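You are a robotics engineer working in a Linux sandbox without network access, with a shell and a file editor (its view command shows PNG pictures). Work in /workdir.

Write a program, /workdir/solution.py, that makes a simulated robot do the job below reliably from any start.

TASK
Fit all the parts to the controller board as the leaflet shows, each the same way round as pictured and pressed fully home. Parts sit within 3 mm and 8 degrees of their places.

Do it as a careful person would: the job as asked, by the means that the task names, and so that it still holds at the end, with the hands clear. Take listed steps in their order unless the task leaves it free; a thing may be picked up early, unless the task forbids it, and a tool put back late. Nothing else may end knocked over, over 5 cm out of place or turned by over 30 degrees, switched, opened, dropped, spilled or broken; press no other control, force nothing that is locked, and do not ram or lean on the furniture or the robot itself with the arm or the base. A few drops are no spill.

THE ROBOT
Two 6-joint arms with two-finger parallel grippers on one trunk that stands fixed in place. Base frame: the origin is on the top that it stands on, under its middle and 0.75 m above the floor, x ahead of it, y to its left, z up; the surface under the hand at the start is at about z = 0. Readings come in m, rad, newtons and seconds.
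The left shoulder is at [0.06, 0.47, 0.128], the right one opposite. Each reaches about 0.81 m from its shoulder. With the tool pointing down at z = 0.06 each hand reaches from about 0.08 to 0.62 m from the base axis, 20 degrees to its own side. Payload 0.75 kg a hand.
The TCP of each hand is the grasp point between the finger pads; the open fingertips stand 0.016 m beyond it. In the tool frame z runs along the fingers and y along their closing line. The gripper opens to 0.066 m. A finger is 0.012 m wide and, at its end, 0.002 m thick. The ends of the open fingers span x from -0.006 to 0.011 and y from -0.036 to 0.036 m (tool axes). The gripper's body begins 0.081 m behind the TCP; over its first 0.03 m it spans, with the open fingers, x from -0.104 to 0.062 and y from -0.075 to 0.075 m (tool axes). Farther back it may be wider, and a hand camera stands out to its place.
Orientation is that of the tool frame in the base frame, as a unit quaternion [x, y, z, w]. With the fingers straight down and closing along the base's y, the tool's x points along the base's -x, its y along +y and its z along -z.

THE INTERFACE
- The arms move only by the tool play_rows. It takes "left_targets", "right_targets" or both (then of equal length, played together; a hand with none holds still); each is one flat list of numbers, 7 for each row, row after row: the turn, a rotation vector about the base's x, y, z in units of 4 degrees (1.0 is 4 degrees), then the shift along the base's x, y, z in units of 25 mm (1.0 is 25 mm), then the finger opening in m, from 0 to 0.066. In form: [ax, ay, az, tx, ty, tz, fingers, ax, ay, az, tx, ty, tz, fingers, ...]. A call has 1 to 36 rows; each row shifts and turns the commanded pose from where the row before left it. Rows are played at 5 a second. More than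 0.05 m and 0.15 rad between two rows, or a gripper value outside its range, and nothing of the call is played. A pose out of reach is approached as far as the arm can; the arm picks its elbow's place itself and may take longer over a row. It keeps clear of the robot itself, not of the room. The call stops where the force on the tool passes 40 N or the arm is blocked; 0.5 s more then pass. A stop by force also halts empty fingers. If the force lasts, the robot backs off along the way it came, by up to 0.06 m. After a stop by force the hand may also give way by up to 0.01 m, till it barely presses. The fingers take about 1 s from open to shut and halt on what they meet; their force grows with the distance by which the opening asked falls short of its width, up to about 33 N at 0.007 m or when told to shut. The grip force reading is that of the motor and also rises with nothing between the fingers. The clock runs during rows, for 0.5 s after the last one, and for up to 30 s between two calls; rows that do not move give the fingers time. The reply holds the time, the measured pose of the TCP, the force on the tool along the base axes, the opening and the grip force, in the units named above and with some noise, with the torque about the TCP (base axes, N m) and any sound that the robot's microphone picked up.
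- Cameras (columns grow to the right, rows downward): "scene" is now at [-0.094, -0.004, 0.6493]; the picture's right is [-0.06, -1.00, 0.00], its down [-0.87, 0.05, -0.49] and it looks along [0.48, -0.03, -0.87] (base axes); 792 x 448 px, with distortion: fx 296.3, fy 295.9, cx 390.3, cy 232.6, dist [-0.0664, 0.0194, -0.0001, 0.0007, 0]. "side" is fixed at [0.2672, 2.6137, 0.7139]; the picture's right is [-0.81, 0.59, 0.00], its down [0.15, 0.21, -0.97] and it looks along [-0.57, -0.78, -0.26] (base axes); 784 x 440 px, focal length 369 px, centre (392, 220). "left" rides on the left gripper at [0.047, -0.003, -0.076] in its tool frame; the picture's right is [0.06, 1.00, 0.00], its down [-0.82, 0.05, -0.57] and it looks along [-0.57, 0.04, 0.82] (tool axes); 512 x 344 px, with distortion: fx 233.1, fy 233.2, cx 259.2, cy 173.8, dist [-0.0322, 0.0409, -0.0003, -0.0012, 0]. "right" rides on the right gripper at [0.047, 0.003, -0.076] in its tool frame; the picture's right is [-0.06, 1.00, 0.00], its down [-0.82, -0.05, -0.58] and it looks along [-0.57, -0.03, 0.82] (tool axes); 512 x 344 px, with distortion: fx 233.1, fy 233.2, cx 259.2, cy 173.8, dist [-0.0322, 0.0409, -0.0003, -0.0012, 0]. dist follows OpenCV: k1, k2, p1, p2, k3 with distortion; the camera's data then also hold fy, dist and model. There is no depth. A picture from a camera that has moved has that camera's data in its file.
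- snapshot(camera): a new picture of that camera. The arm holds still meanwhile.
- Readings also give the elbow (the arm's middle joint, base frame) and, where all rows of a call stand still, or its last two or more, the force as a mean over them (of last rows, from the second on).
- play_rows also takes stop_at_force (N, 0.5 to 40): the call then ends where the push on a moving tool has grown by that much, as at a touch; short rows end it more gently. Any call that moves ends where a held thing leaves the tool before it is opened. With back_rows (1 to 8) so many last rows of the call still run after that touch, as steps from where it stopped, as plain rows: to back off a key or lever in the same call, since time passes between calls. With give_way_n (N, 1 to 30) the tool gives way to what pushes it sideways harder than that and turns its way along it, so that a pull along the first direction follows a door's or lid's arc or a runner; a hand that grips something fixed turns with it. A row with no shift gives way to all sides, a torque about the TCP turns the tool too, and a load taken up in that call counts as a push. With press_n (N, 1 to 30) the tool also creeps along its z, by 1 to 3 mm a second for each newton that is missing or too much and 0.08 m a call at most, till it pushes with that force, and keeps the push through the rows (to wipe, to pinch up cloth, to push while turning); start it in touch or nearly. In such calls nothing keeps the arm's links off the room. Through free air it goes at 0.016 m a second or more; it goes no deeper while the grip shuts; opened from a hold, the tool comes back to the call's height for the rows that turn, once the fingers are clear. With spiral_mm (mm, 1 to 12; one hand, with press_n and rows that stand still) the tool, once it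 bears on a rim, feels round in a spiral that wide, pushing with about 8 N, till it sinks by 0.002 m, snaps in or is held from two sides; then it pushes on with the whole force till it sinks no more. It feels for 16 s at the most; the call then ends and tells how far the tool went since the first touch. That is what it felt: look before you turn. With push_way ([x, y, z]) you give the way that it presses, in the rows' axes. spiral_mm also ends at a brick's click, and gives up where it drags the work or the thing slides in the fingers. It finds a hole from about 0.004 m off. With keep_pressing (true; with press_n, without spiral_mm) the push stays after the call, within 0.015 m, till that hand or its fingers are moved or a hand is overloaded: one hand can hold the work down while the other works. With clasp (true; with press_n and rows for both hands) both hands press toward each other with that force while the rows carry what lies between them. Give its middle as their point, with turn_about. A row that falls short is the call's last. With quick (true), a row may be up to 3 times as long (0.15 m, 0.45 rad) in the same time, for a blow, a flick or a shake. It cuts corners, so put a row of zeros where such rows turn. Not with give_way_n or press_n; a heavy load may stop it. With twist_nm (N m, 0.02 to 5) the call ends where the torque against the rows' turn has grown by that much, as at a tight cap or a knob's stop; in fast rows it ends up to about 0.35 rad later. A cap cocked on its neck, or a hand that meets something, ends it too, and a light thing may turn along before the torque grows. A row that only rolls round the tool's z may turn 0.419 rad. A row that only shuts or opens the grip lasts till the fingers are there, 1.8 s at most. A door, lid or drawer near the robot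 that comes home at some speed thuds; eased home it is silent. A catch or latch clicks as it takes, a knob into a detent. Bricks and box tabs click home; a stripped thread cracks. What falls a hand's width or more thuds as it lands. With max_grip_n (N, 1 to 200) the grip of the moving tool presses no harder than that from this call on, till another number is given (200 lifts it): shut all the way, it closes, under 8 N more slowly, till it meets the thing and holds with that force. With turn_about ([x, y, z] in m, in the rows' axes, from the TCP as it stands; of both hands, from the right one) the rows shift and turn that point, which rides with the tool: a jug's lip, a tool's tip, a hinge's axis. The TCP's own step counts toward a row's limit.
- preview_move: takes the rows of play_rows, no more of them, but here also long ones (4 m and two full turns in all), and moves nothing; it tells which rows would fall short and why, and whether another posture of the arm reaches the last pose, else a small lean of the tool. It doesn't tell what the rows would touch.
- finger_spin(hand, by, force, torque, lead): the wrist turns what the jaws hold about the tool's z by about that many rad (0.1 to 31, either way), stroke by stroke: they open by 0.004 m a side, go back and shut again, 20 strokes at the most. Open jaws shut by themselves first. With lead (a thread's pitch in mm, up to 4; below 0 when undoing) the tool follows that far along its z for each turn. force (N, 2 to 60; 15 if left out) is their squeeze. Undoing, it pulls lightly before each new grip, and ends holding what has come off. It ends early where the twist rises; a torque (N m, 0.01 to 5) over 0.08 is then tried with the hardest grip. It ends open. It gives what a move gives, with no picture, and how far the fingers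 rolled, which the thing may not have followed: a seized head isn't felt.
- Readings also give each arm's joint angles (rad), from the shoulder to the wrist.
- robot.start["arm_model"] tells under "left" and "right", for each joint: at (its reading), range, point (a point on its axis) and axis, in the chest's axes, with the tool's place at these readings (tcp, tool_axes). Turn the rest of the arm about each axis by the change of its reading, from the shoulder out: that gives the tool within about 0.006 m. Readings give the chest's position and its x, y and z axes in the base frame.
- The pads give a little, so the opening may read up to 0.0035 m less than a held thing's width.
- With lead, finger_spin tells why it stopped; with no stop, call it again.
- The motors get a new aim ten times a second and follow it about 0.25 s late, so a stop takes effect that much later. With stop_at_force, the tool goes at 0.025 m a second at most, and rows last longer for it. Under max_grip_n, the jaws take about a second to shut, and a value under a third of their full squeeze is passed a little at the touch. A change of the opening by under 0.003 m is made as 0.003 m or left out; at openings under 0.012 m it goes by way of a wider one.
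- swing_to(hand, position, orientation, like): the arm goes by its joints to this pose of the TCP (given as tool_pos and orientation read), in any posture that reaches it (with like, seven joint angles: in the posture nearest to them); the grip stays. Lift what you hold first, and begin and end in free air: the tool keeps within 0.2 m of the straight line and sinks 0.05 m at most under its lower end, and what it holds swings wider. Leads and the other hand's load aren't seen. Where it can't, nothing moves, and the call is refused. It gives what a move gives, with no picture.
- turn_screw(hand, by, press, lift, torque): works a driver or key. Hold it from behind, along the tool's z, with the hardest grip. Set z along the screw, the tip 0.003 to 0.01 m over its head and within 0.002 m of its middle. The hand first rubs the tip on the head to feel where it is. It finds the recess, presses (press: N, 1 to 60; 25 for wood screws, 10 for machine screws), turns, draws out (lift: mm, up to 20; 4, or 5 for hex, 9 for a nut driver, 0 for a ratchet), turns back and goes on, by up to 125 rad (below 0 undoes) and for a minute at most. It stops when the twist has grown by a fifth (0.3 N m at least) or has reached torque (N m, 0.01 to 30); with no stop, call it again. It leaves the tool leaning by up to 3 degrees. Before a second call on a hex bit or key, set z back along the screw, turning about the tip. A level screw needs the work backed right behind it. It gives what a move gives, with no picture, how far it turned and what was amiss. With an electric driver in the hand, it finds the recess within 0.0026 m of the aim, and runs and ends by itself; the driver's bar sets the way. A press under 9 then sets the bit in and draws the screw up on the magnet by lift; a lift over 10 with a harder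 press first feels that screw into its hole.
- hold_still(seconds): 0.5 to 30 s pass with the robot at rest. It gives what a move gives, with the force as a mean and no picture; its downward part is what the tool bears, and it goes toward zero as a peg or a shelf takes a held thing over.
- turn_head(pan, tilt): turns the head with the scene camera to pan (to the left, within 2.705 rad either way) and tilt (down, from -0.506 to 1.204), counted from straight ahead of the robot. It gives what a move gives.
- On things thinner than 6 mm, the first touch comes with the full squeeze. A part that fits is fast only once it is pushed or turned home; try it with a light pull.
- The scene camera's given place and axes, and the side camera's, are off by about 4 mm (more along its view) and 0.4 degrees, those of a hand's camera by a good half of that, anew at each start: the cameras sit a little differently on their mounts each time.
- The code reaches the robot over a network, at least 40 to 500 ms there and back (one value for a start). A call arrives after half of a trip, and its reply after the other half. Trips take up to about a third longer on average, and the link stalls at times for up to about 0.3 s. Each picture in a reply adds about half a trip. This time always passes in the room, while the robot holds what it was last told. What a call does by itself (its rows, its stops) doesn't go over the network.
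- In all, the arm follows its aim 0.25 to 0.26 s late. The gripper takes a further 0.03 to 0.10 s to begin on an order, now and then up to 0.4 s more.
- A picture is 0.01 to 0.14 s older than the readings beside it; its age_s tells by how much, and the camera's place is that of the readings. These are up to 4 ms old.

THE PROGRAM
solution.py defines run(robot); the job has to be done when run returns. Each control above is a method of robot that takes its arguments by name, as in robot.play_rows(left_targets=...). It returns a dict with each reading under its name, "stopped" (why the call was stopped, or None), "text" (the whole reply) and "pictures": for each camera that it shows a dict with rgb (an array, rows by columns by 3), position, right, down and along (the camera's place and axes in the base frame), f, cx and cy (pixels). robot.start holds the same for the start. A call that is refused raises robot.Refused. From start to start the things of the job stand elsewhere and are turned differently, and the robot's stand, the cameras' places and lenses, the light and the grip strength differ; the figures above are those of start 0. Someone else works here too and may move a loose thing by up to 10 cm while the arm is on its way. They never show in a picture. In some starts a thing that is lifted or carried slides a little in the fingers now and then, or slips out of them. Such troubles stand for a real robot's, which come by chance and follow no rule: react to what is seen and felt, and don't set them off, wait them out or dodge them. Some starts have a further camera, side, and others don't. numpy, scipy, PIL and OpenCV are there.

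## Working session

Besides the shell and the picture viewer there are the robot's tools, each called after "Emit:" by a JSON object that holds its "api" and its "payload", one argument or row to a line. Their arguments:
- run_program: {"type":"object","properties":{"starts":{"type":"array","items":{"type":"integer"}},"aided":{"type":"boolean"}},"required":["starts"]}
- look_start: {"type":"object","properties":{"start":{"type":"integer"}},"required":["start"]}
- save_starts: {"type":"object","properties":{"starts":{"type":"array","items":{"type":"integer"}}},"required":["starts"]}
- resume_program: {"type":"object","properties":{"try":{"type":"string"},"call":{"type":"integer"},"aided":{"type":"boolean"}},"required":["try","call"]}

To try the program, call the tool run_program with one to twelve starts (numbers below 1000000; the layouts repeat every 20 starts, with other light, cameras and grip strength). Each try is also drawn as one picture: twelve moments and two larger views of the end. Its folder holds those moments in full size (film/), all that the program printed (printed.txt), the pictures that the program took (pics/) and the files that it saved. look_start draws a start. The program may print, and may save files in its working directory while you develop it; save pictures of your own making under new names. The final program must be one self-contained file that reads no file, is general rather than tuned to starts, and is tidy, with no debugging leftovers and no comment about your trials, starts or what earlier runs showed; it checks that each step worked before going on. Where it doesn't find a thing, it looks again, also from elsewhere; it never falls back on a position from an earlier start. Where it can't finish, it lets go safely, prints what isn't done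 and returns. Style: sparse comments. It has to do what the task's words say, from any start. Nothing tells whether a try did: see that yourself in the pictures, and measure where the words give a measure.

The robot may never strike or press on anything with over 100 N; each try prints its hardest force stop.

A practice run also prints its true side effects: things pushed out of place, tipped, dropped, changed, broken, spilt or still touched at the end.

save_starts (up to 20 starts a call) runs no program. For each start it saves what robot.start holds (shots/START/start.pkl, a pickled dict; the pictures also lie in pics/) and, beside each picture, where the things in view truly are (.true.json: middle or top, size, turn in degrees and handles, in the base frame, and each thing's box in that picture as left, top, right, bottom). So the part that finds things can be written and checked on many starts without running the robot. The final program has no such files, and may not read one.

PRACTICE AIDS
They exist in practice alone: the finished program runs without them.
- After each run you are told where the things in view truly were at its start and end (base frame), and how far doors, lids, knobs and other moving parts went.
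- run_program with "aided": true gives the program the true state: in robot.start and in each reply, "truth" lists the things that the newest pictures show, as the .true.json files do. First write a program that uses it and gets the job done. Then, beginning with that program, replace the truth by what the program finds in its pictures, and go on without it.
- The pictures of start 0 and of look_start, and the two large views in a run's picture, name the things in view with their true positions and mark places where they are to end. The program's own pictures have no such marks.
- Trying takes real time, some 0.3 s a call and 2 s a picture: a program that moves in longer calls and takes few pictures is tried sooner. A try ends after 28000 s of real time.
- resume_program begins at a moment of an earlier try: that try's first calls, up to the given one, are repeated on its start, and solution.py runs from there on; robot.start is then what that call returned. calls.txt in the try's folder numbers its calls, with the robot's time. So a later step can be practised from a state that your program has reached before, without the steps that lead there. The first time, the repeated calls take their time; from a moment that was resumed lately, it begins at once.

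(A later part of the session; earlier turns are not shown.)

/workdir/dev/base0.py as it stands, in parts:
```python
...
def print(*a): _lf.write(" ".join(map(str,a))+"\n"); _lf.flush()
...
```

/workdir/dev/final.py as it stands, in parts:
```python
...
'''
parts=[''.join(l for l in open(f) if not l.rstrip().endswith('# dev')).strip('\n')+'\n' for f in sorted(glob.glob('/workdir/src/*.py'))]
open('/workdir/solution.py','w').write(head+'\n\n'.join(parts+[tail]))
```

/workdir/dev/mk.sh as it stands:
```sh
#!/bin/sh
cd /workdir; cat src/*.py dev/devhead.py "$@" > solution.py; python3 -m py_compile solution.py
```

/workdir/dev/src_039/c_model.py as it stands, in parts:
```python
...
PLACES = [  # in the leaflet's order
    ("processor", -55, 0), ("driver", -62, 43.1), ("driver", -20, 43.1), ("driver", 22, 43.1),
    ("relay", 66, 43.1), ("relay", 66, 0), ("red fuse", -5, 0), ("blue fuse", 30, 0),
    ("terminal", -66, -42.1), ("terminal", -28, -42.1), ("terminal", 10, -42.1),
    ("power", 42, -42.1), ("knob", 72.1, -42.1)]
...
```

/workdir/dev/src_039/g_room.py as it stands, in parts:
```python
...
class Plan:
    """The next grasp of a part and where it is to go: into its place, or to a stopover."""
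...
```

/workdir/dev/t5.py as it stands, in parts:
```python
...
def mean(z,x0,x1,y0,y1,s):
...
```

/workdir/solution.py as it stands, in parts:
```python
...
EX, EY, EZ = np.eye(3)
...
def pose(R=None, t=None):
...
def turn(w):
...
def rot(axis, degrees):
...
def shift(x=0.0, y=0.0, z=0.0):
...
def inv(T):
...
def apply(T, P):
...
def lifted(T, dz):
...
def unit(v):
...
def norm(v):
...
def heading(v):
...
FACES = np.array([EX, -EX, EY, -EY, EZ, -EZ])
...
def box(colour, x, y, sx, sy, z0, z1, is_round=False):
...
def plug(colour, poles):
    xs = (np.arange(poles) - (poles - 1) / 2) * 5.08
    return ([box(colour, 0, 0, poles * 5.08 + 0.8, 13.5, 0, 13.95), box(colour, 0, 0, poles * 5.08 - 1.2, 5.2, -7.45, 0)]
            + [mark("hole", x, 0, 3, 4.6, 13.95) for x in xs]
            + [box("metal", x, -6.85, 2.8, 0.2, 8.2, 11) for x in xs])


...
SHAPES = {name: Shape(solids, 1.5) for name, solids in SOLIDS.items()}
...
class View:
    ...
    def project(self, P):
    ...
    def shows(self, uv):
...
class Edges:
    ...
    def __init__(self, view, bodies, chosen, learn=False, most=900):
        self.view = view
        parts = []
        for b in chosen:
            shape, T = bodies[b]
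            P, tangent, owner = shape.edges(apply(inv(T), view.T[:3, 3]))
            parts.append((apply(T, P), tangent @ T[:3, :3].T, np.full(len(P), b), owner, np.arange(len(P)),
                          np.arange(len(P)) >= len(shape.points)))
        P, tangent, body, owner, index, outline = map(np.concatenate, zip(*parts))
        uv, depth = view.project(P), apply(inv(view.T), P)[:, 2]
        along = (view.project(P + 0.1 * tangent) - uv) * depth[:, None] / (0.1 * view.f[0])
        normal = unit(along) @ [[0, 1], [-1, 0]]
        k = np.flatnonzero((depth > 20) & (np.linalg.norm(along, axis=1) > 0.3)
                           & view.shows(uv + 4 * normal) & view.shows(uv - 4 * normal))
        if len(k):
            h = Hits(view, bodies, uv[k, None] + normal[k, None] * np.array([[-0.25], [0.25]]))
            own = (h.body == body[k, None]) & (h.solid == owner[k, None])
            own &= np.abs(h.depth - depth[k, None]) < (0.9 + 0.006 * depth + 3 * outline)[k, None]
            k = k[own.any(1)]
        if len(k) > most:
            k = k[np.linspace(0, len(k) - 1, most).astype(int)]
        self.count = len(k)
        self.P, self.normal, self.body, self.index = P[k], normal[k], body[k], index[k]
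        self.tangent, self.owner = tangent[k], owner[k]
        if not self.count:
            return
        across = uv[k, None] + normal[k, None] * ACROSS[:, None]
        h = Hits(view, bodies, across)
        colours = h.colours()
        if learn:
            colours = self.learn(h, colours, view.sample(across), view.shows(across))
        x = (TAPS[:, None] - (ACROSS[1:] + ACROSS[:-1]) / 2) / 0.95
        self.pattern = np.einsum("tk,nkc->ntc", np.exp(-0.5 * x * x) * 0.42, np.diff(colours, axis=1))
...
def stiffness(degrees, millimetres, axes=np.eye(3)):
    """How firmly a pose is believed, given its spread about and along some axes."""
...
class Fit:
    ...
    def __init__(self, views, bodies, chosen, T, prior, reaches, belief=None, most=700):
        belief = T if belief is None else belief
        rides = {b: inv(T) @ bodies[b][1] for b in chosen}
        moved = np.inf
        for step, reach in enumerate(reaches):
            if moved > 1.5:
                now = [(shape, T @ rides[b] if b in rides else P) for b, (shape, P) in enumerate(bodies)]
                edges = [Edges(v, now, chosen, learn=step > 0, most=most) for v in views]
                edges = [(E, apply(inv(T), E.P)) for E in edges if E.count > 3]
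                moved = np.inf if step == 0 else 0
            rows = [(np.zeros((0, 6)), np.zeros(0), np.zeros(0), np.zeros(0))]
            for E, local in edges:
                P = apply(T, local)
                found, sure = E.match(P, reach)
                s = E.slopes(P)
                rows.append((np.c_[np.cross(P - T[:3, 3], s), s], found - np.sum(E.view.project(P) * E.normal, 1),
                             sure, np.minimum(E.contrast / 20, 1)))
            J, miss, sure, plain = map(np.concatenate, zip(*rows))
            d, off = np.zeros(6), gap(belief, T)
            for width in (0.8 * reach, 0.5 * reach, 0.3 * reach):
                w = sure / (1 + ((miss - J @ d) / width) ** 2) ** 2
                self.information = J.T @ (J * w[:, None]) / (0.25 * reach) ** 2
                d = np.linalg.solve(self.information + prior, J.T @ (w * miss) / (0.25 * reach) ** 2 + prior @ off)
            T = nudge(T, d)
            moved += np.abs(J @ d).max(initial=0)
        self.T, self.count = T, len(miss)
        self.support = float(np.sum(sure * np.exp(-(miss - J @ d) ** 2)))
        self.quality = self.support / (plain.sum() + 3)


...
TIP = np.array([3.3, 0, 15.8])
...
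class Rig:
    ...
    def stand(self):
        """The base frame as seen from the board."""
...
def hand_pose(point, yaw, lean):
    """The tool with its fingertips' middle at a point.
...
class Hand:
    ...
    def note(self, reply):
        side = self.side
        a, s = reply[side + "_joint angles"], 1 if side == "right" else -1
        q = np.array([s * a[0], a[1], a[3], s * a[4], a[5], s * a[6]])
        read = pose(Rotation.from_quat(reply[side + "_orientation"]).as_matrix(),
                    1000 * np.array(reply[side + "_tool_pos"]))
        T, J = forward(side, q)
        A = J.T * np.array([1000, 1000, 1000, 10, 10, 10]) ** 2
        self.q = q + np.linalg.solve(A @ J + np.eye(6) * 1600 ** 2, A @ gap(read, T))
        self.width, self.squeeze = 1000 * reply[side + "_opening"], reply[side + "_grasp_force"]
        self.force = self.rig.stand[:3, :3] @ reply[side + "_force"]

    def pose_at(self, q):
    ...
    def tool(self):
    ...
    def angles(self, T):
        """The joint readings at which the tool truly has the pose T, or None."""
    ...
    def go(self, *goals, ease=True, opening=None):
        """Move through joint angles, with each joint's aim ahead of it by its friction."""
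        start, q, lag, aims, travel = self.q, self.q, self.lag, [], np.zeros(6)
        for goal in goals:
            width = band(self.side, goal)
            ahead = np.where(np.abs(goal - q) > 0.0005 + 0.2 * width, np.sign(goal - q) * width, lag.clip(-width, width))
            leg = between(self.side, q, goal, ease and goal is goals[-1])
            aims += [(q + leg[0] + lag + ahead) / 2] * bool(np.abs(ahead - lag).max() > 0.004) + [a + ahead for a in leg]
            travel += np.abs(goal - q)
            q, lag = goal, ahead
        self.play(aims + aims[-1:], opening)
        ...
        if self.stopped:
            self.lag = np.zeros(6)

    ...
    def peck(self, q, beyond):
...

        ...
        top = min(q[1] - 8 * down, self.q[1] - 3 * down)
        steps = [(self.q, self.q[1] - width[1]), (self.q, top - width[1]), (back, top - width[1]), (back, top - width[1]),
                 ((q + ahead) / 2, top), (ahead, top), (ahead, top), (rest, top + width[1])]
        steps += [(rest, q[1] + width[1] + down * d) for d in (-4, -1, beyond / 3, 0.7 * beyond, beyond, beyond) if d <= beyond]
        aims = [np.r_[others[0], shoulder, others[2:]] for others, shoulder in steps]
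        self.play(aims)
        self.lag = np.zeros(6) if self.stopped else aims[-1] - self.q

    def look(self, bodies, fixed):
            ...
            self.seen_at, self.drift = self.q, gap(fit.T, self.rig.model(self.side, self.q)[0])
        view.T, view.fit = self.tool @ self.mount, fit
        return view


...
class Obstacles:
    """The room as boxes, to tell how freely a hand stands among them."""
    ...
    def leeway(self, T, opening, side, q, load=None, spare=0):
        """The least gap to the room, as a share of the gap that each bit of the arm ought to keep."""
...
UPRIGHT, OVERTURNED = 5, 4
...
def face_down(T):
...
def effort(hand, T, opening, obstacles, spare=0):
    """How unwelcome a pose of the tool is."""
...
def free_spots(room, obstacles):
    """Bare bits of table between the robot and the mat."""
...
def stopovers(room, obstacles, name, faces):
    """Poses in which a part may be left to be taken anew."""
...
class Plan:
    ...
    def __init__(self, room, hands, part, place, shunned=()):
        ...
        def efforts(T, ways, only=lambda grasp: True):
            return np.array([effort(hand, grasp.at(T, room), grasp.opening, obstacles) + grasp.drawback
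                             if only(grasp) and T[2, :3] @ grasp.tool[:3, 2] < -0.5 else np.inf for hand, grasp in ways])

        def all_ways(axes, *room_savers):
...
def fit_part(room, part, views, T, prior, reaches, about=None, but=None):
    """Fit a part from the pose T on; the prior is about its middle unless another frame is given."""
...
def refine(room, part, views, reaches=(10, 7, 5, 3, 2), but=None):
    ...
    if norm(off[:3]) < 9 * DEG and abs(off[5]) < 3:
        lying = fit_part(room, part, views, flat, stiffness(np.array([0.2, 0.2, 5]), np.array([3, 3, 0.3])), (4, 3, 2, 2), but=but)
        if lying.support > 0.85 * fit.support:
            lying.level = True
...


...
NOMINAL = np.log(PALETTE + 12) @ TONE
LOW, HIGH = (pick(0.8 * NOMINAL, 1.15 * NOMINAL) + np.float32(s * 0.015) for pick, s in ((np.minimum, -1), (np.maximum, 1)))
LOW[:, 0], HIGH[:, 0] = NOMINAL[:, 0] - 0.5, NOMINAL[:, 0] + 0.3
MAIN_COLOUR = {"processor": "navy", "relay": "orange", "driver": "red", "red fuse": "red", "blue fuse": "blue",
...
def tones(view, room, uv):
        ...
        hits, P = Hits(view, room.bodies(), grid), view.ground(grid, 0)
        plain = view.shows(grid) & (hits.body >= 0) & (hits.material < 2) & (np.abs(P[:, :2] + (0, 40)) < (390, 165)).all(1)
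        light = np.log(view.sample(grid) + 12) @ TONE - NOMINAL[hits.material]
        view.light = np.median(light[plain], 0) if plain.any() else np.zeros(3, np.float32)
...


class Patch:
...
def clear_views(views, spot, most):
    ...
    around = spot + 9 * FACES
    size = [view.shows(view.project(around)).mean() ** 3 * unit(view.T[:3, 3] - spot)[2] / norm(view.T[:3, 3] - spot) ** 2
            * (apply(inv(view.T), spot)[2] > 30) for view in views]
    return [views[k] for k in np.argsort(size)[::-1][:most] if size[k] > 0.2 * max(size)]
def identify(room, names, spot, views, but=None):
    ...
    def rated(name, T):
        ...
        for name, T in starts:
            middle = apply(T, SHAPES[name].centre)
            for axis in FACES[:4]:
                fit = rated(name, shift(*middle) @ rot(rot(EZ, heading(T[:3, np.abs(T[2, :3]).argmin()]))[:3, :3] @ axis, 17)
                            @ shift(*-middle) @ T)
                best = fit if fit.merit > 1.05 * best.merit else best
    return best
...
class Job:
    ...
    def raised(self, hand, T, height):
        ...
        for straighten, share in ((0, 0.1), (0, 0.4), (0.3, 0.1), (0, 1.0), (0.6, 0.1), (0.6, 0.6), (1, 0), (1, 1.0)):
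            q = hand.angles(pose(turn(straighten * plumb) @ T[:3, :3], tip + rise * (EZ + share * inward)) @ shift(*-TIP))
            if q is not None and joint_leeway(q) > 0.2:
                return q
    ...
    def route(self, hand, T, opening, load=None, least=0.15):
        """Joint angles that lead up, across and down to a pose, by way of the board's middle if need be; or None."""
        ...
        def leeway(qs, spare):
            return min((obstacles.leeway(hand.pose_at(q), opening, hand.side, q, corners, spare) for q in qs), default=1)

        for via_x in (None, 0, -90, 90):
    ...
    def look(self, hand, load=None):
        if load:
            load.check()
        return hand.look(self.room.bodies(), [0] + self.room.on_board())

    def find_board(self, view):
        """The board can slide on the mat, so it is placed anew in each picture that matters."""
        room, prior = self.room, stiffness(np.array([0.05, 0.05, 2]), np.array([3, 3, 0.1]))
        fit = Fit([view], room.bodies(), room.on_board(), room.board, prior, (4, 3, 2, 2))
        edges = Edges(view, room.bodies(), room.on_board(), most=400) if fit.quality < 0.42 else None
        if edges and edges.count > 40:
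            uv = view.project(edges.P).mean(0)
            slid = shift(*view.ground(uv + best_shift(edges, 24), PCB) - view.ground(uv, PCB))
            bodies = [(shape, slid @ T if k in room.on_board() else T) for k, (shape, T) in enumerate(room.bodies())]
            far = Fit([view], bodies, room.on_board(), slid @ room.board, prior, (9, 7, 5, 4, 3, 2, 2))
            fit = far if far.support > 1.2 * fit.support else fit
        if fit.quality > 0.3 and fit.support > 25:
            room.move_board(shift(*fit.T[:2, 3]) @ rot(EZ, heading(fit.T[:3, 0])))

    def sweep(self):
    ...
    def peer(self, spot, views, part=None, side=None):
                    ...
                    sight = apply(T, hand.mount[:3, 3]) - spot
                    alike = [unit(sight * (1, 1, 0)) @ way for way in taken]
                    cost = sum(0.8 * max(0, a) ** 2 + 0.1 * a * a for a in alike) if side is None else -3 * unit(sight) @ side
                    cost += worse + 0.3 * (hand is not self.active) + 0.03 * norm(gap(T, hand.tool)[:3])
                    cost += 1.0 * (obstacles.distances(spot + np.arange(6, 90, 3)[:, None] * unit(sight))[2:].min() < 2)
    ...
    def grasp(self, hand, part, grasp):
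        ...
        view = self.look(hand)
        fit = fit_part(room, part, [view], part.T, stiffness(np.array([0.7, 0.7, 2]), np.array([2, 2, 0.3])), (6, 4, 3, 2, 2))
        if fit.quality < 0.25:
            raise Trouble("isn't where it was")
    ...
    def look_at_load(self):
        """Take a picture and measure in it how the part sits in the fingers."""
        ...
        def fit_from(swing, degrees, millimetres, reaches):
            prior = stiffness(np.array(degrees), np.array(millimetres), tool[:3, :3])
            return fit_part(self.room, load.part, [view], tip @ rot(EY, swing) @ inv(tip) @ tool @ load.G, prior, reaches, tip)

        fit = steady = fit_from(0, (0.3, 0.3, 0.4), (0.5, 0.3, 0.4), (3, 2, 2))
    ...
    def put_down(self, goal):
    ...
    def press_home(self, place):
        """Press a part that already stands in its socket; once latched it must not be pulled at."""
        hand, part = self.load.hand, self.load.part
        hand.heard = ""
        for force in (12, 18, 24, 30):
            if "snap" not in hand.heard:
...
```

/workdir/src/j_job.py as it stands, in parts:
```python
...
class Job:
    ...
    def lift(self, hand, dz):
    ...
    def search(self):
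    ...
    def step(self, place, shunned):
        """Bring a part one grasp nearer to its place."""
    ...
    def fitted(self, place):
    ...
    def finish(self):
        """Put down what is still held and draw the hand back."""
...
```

```bash
cd /workdir; python3 - <<'E'
import glob
files={f:open(f).read() for f in sorted(glob.glob('src/*.py'))}
def rep(old,new):
    hit=[f for f,s in files.items() if old in s]
    assert len(hit)==1 and files[hit[0]].count(old)==1,(old,hit)
    files[hit[0]]=files[hit[0]].replace(old,new)
# unused attributes
rep('''            parts.append((apply(T, P), tangent @ T[:3, :3].T, np.full(len(P), b), owner, np.arange(len(P)),
                          np.arange(len(P)) >= len(shape.points)))
        P, tangent, body, owner, index, outline = map(np.concatenate, zip(*parts))''',
'''            outline = np.arange(len(P)) >= len(shape.points)
            parts.append((apply(T, P), tangent @ T[:3, :3].T, np.full(len(P), b), owner, outline))
        P, tangent, body, owner, outline = map(np.concatenate, zip(*parts))''')
rep('''        self.count = len(k)
        self.P, self.normal, self.body, self.index = P[k], normal[k], body[k], index[k]
        self.tangent, self.owner = tangent[k], owner[k]
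''','''        self.count, self.P, self.normal = len(k), P[k], normal[k]
''')
rep('self.T, self.count = T, len(miss)','self.T = T')
rep('''        self.width, self.squeeze = 1000 * reply[side + "_opening"], reply[side + "_grasp_force"]
        self.force = self.rig.stand[:3, :3] @ reply[side + "_force"]
''','''        self.width = 1000 * reply[side + "_opening"]
        self.force = self.rig.stand[:3, :3] @ reply[side + "_force"]  # dev
''')
rep('''        view.T, view.fit = self.tool @ self.mount, fit
''','''        view.T = self.tool @ self.mount
        view.fit = fit  # dev
''')
rep('''        hand, part = self.load.hand, self.load.part
        hand.heard = ""
''','''        hand = self.load.hand
        hand.heard = ""
''')
# long lines
rep('''    return ([box(colour, 0, 0, poles * 5.08 + 0.8, 13.5, 0, 13.95), box(colour, 0, 0, poles * 5.08 - 1.2, 5.2, -7.45, 0)]
''','''    length = poles * 5.08
    return ([box(colour, 0, 0, length + 0.8, 13.5, 0, 13.95), box(colour, 0, 0, length - 1.2, 5.2, -7.45, 0)]
''')
rep('''            ahead = np.where(np.abs(goal - q) > 0.0005 + 0.2 * width, np.sign(goal - q) * width, lag.clip(-width, width))
''','''            moves = np.abs(goal - q) > 0.0005 + 0.2 * width
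            ahead = np.where(moves, np.sign(goal - q) * width, lag.clip(-width, width))
''')
rep('''            aims += [(q + leg[0] + lag + ahead) / 2] * bool(np.abs(ahead - lag).max() > 0.004) + [a + ahead for a in leg]
''','''            if np.abs(ahead - lag).max() > 0.004:
                aims.append((q + leg[0] + lag + ahead) / 2)
            aims += [a + ahead for a in leg]
''')
rep('''        steps = [(self.q, self.q[1] - width[1]), (self.q, top - width[1]), (back, top - width[1]), (back, top - width[1]),
                 ((q + ahead) / 2, top), (ahead, top), (ahead, top), (rest, top + width[1])]
        steps += [(rest, q[1] + width[1] + down * d) for d in (-4, -1, beyond / 3, 0.7 * beyond, beyond, beyond) if d <= beyond]
''','''        steps = [(self.q, self.q[1] - width[1]), (self.q, top - width[1]), (back, top - width[1]),
                 (back, top - width[1]), ((q + ahead) / 2, top), (ahead, top), (ahead, top), (rest, top + width[1])]
        depths = (-4, -1, beyond / 3, 0.7 * beyond, beyond, beyond)
        steps += [(rest, q[1] + width[1] + down * d) for d in depths if d <= beyond]
''')
rep('''                             if only(grasp) and T[2, :3] @ grasp.tool[:3, 2] < -0.5 else np.inf for hand, grasp in ways])''',
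'''                             if only(grasp) and T[2, :3] @ grasp.tool[:3, 2] < -0.5 else np.inf
                             for hand, grasp in ways])''')
rep('''        lying = fit_part(room, part, views, flat, stiffness(np.array([0.2, 0.2, 5]), np.array([3, 3, 0.3])), (4, 3, 2, 2), but=but)
''','''        prior = stiffness(np.array([0.2, 0.2, 5]), np.array([3, 3, 0.3]))
        lying = fit_part(room, part, views, flat, prior, (4, 3, 2, 2), but=but)
''')
rep('''LOW, HIGH = (pick(0.8 * NOMINAL, 1.15 * NOMINAL) + np.float32(s * 0.015) for pick, s in ((np.minimum, -1), (np.maximum, 1)))
''','''LOW = np.minimum(0.8 * NOMINAL, 1.15 * NOMINAL) - np.float32(0.015)
HIGH = np.maximum(0.8 * NOMINAL, 1.15 * NOMINAL) + np.float32(0.015)
''')
rep('''        plain = view.shows(grid) & (hits.body >= 0) & (hits.material < 2) & (np.abs(P[:, :2] + (0, 40)) < (390, 165)).all(1)
''','''        close = (np.abs(P[:, :2] + (0, 40)) < (390, 165)).all(1)
        plain = view.shows(grid) & (hits.body >= 0) & (hits.material < 2) & close
''')
rep('''    size = [view.shows(view.project(around)).mean() ** 3 * unit(view.T[:3, 3] - spot)[2] / norm(view.T[:3, 3] - spot) ** 2
            * (apply(inv(view.T), spot)[2] > 30) for view in views]''',
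'''    size = [view.shows(view.project(around)).mean() ** 3 * unit(view.T[:3, 3] - spot)[2]
            / norm(view.T[:3, 3] - spot) ** 2 * (apply(inv(view.T), spot)[2] > 30) for view in views]''')
rep('''            middle = apply(T, SHAPES[name].centre)
            for axis in FACES[:4]:
                fit = rated(name, shift(*middle) @ rot(rot(EZ, heading(T[:3, np.abs(T[2, :3]).argmin()]))[:3, :3] @ axis, 17)
                            @ shift(*-middle) @ T)
''','''            middle, yaw = apply(T, SHAPES[name].centre), heading(T[:3, np.abs(T[2, :3]).argmin()])
            for axis in apply(rot(EZ, yaw), FACES[:4]):
                fit = rated(name, shift(*middle) @ rot(axis, 17) @ shift(*-middle) @ T)
''')
rep('''            q = hand.angles(pose(turn(straighten * plumb) @ T[:3, :3], tip + rise * (EZ + share * inward)) @ shift(*-TIP))
''','''            high = pose(turn(straighten * plumb) @ T[:3, :3], tip + rise * (EZ + share * inward))
            q = hand.angles(high @ shift(*-TIP))
''')
rep('''            return min((obstacles.leeway(hand.pose_at(q), opening, hand.side, q, corners, spare) for q in qs), default=1)
''','''            gaps = [obstacles.leeway(hand.pose_at(q), opening, hand.side, q, corners, spare) for q in qs]
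            return min(gaps, default=1)
''')
rep('''                    alike = [unit(sight * (1, 1, 0)) @ way for way in taken]
                    cost = sum(0.8 * max(0, a) ** 2 + 0.1 * a * a for a in alike) if side is None else -3 * unit(sight) @ side
''','''                    if side is None:
                        alike = [unit(sight * (1, 1, 0)) @ way for way in taken]
                        cost = sum(0.8 * max(0, a) ** 2 + 0.1 * a * a for a in alike)
                    else:
                        cost = -3 * unit(sight) @ side
''')
rep('''        fit = fit_part(room, part, [view], part.T, stiffness(np.array([0.7, 0.7, 2]), np.array([2, 2, 0.3])), (6, 4, 3, 2, 2))
''','''        prior = stiffness(np.array([0.7, 0.7, 2]), np.array([2, 2, 0.3]))
        fit = fit_part(room, part, [view], part.T, prior, (6, 4, 3, 2, 2))
''')
rep('''            return fit_part(self.room, load.part, [view], tip @ rot(EY, swing) @ inv(tip) @ tool @ load.G, prior, reaches, tip)
''','''            swung = tip @ rot(EY, swing) @ inv(tip) @ tool @ load.G
            return fit_part(self.room, load.part, [view], swung, prior, reaches, tip)
''')
rep('''        if load:
            load.grasp.width, load.grasp.opening = hand.width, min(66, hand.width + 12)
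            self.look_at_load()
            obstacles, shape = Obstacles(self.room, load.part), load.part.shape
            stops = [(0.4 * (face_down(T) != UPRIGHT), T) for T in stopovers(self.room, obstacles, load.part.name, range(6))]
            for spot in free_spots(self.room, obstacles):  # failing all else, just as it hangs
                T = hand_pose(spot, 0, 0) @ load.G
                stops.append((3, lifted(T, max(0, -apply(T, shape.corners)[..., 2].min()) + 1)))
            costs = [worse + effort(hand, lifted(T, 2) @ inv(load.G), load.grasp.opening, obstacles) for worse, T in stops]
            best = [stops[k][1] for k in np.argsort(costs)[:12]]
            self.put_down(next((T for T in best if self.route(hand, lifted(T, 25) @ inv(load.G), hand.width, load)), best[0]))
''','''        if load:
            self.set_aside()

    def set_aside(self):
        """Put the held part down wherever that is easiest, however it sits in the fingers."""
        room, load, hand, part = self.room, self.load, self.load.hand, self.load.part
        load.grasp.width, load.grasp.opening = hand.width, min(66, hand.width + 12)
        self.look_at_load()
        obstacles = Obstacles(room, part)
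        stops = [(0.4 * (face_down(T) != UPRIGHT), T) for T in stopovers(room, obstacles, part.name, range(6))]
        for spot in free_spots(room, obstacles):  # failing all else, just as it hangs
            T = hand_pose(spot, 0, 0) @ load.G
            stops.append((3, lifted(T, max(0, -apply(T, part.shape.corners)[..., 2].min()) + 1)))
        costs = [worse + effort(hand, lifted(T, 2) @ inv(load.G), load.grasp.opening, obstacles) for worse, T in stops]
        best = [stops[k][1] for k in np.argsort(costs)[:12]]
        within_reach = (T for T in best if self.route(hand, lifted(T, 25) @ inv(load.G), hand.width, load))
        self.put_down(next(within_reach, best[0]))
''')
for f,s in files.items(): open(f,'w').write(s)
E
python3 dev/final.py; python3 -m py_compile solution.py; python3 dev/lint.py | grep -vE "genexpr"|grep -E "undefined|attr|def|global"; awk 'length>120{print FNR": "$0}' solution.py; diff -r dev/src_039 src | grep -c '^[<>]'; head -12 solution.py; tail -45 solution.py
```

```text
124
"""Fits the parts of the arm controller kit to its board, in the leaflet's order and as it pictures them.

The hand cameras place the kit and the loose parts by matching the edges of simple models, which also
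corrects the arms' readings. A part that lies badly is put down and taken anew till it is held upright.
Then it is felt into its socket, pressed till it snaps, and checked in a picture.
"""
import cv2
import numpy as np
from scipy.spatial.transform import Rotation

DEG = np.pi / 180
EX, EY, EZ = np.eye(3)
                self.put_down(plan.stopover)
        except SETBACKS:
            part.known = False
            part.troubles += 1
            if plan and not self.load:
                shunned.append((plan.hand.side, plan.grasp.key))
            raise

    def fit_all(self):
        """Fit the parts in the leaflet's order and say what is left undone."""
        patience, shaken = 24, False
        for place in PLACES:
            shunned, troubles = [], ["not begun"]
            for _ in range(20):
                if self.fitted(place) or len(troubles) > 8 or not patience:
                    break
                try:
                    if shaken:
                        self.recover()
                    shaken = False
                    self.step(place, shunned)
                except SETBACKS as trouble:
                    troubles.append(trouble)
                    patience, shaken = patience - 1, True
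            print(f"{place[0]} at {place[1:]}:", "fitted" if self.fitted(place) else f"NOT fitted ({troubles[-1]})")

    def fitted(self, place):
        return any(part.place == place for part in self.room.parts)

    def finish(self):
        """Put down what is still held and draw the hand back."""
        for _ in range(3):
            try:
                self.recover()
                if self.active:
                    self.park(self.active)
                return
            except SETBACKS as trouble:
                print("while drawing back:", trouble)


def run(robot):
    job = Job(robot)
    job.fit_all()
    job.finish()
```

```bash
cd /workdir; python3 - <<'E'
p='src/j_job.py'; s=open(p).read()
old='''                    troubles.append(trouble)
'''
new='''                    print(f"{place[0]}: {trouble}")
                    troubles.append(trouble)
'''
assert s.count(old)==1; open(p,'w').write(s.replace(old,new))
E
cat > dev/exp_smoke.py <<'E'
def main(robot):
    job=Job(robot)
    job.search()
    place=PLACES[4]; sh=[]
    for _ in range(5):
        if job.fitted(place): break
        job.step(place,sh)
    part=[p for p in job.room.parts if p.name=='knob'][0]
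    plan=Plan(job.room,job.hands,part,PLACES[-1]); job.grasp(plan.hand,part,plan.grasp); job.lift(plan.hand,30)
    job.finish()
E
sh dev/mk.sh dev/exp_smoke.py
```

```text
(no output)
```

Emit:
{"api": "run_program", "payload": {
  "starts": [58],
  "aided": true
}}

```text
start 58: the program ran to its end; ended at 463 s after 167 calls; force stops 0; side effects: none; picture: runs/040_start58/film.png
truly, at the start (base frame, m): processor module middle [0.379, 0.294, 0.014], turned 174.0 degrees; driver module middle [0.333, 0.2, 0.022], turned -90.0 degrees; driver module middle [0.406, 0.38, 0.012], turned -148.0 degrees; driver module middle [0.32, 0.235, 0.014], turned -10.0 degrees; plug-in relay middle [0.353, -0.097, 0.014], turned 140.0 degrees; plug-in relay middle [0.412, -0.179, 0.014], turned -43.0 degrees; blade fuse middle [0.348, 0.161, 0.008], turned 138.0 degrees; blade fuse middle [0.417, 0.177, 0.008], turned 42.0 degrees; terminal plug middle [0.415, 0.018, 0.013], turned 93.0 degrees; terminal plug middle [0.397, -0.256, 0.013], turned -163.0 degrees; terminal plug middle [0.308, -0.247, 0.013], turned -77.0 degrees; power plug middle [0.295, -0.294, 0.006], turned 2.0 degrees; controller board middle [0.325, 0.03, 0.023], turned -90.0 degrees; controller kit board middle [0.325, 0.03, 0.008], turned -90.0 degrees; controller leaflet middle [0.581, 0.087, 0.133], turned -86.0 degrees; test lead middle [0.372, 0.538, 0.009]
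truly, at the end (base frame, m): processor module middle [0.379, 0.294, 0.014], turned 174.0 degrees; plug-in relay middle [0.367, -0.036, 0.04], turned -90.0 degrees; plug-in relay middle [0.412, -0.179, 0.014], turned -43.0 degrees; terminal plug middle [0.397, -0.256, 0.013], turned -163.0 degrees; terminal plug middle [0.308, -0.247, 0.013], turned -77.0 degrees; power plug middle [0.295, -0.294, 0.006], turned 2.0 degrees; speed knob middle [0.172, -0.17, 0.008], turned -125.0 degrees; test lead middle [0.204, 0.537, 0.009]; orange t-shirt middle [0.365, -0.514, 0.039], its own corners (two of the hem, then the upper outer ends) [[0.37, -0.433, 0.006], [0.388, -0.509, 0.005], [0.267, -0.53, 0.005], [0.438, -0.453, 0.007]], the middle of its top edge [0.313, -0.606, 0.006], 17% lying open; shirt tub middle [0.355, -0.505, 0.04], turned -180.0 degrees; test lead middle [0.288, 0.537, 0.009]; test lead middle [0.372, 0.538, 0.009]; test lead middle [0.456, 0.538, 0.009]; controller board middle [0.325, 0.03, 0.023], turned -90.0 degrees; controller kit board middle [0.325, 0.03, 0.008], turned -90.0 degrees; lead board middle [0.456, 0.568, 0.003], turned 0.0 degrees
```

```bash
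cd /workdir; tail -22 runs/040_start58/log.txt | cut -c1-200; python3 dev/final.py; python3 -m py_compile solution.py; python3 dev/lint.py | grep -E "undefined|attr|unused def|global"; cp solution.py dev/final_A.py; md5sum solution.py; grep -c "" solution.py
```

```text
 330   in hand 0.57  0.57 [-0.1 -0.2  0.2 -0.1 -0.   0.6] | err [ 0.  -0.7 -0.1] yaw -150/-150 tilt 1/1
 340   put 0.61 True moved [ 0.1  0.2  0.8 -0.3 -0.4 -0.3] | err [ 0.1  0.1 -0.3] yaw -149/-149 tilt 0/0
 340 PLAN ('relay', 66, 43.1) [ 105.1 -152.    15.7] face 5 cost 0.06 right (1, 1, 0, 10, 0) None call 129
 347   seen 0.46 kit 0.40 moved [-0.2  0.  -0.1] | err [-0.   0.1 -0.4] yaw -149/-149 tilt 0/0
 348   label 0.84 0.24
 354   gripped 14.70 of 15.50 miss [ 0.3 -0.4  0.1  0.4 -0.1 -1.2]
 369   in hand 0.48  0.48 [ 0.  -0.1  0.1  1.   0.  -0. ] | err [-0.8  0.2  2.3] yaw 0/0 tilt 0/1
 373     peck [-0.   2.4] -> [-1.5  2.4  3.3] F 2
 378     peck [-0.   2.4] -> [0.4 2.2 2. ] F 9
 380     touch 0.53 was [0.4 2.3 2.1] now [1.2 2.3 0. ] | err [-0.3  0.5  0.4] yaw 0/0 tilt 1/0 board [ 0.1 -0.1 -0.1]
 386     peck [0. 0.] -> [ 0.5  0.3 -1. ] F 4
 389       press 10 [ 0.1  0.3 -3.2] [-7.  4. 14.]
 391       press 14 [ 0.3  0.3 -4.2] [ 0. -1. 17.]
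 394       call 146 play_rows  heard: snap
 394       press 18 [ 0.6  0.4 -8.3] [-11.   6.  23.]
 399   DONE relay True 0.64 [ 0.5 -0.1  0.3  0.  -0.2  0.8] | err [-0.1  0.3  0.3] yaw 0/0 tilt 0/1
 403   seen 0.78 kit 0.60 moved [ 0.1  0.3 -0.3] | err [0.8 0.  0.1] yaw 1/-64 tilt 0/0
 408   gripped 15.40 of 17.00 miss [ 0.3 -0.3 -0.1  0.2  0.4  0.3]
 414   in hand 0.72  0.72 [-0.2  0.   0.  -0.2 -0.1  0.3] | err [ 0.9 -0.5  0.2] yaw 1/-65 tilt 1/1
 418   in hand 0.74  0.74 [-0.1 -0.   0.  -0.1  0.   0.2] | err [ 1.4 -0.2 -1. ] yaw 30/-36 tilt 1/1
 426   put 0.82 True moved [ 0.  -0.  -0.2 -0.3 -0.  -0.3] | err [ 1.2 -0.5 -0.3] yaw 30/-35 tilt 0/0
 428 END calls 167 t 462.70 cpu 101.08 threads 1 2 vm
195ee678138f150d5ab55e09bda5892f  solution.py
1917
```

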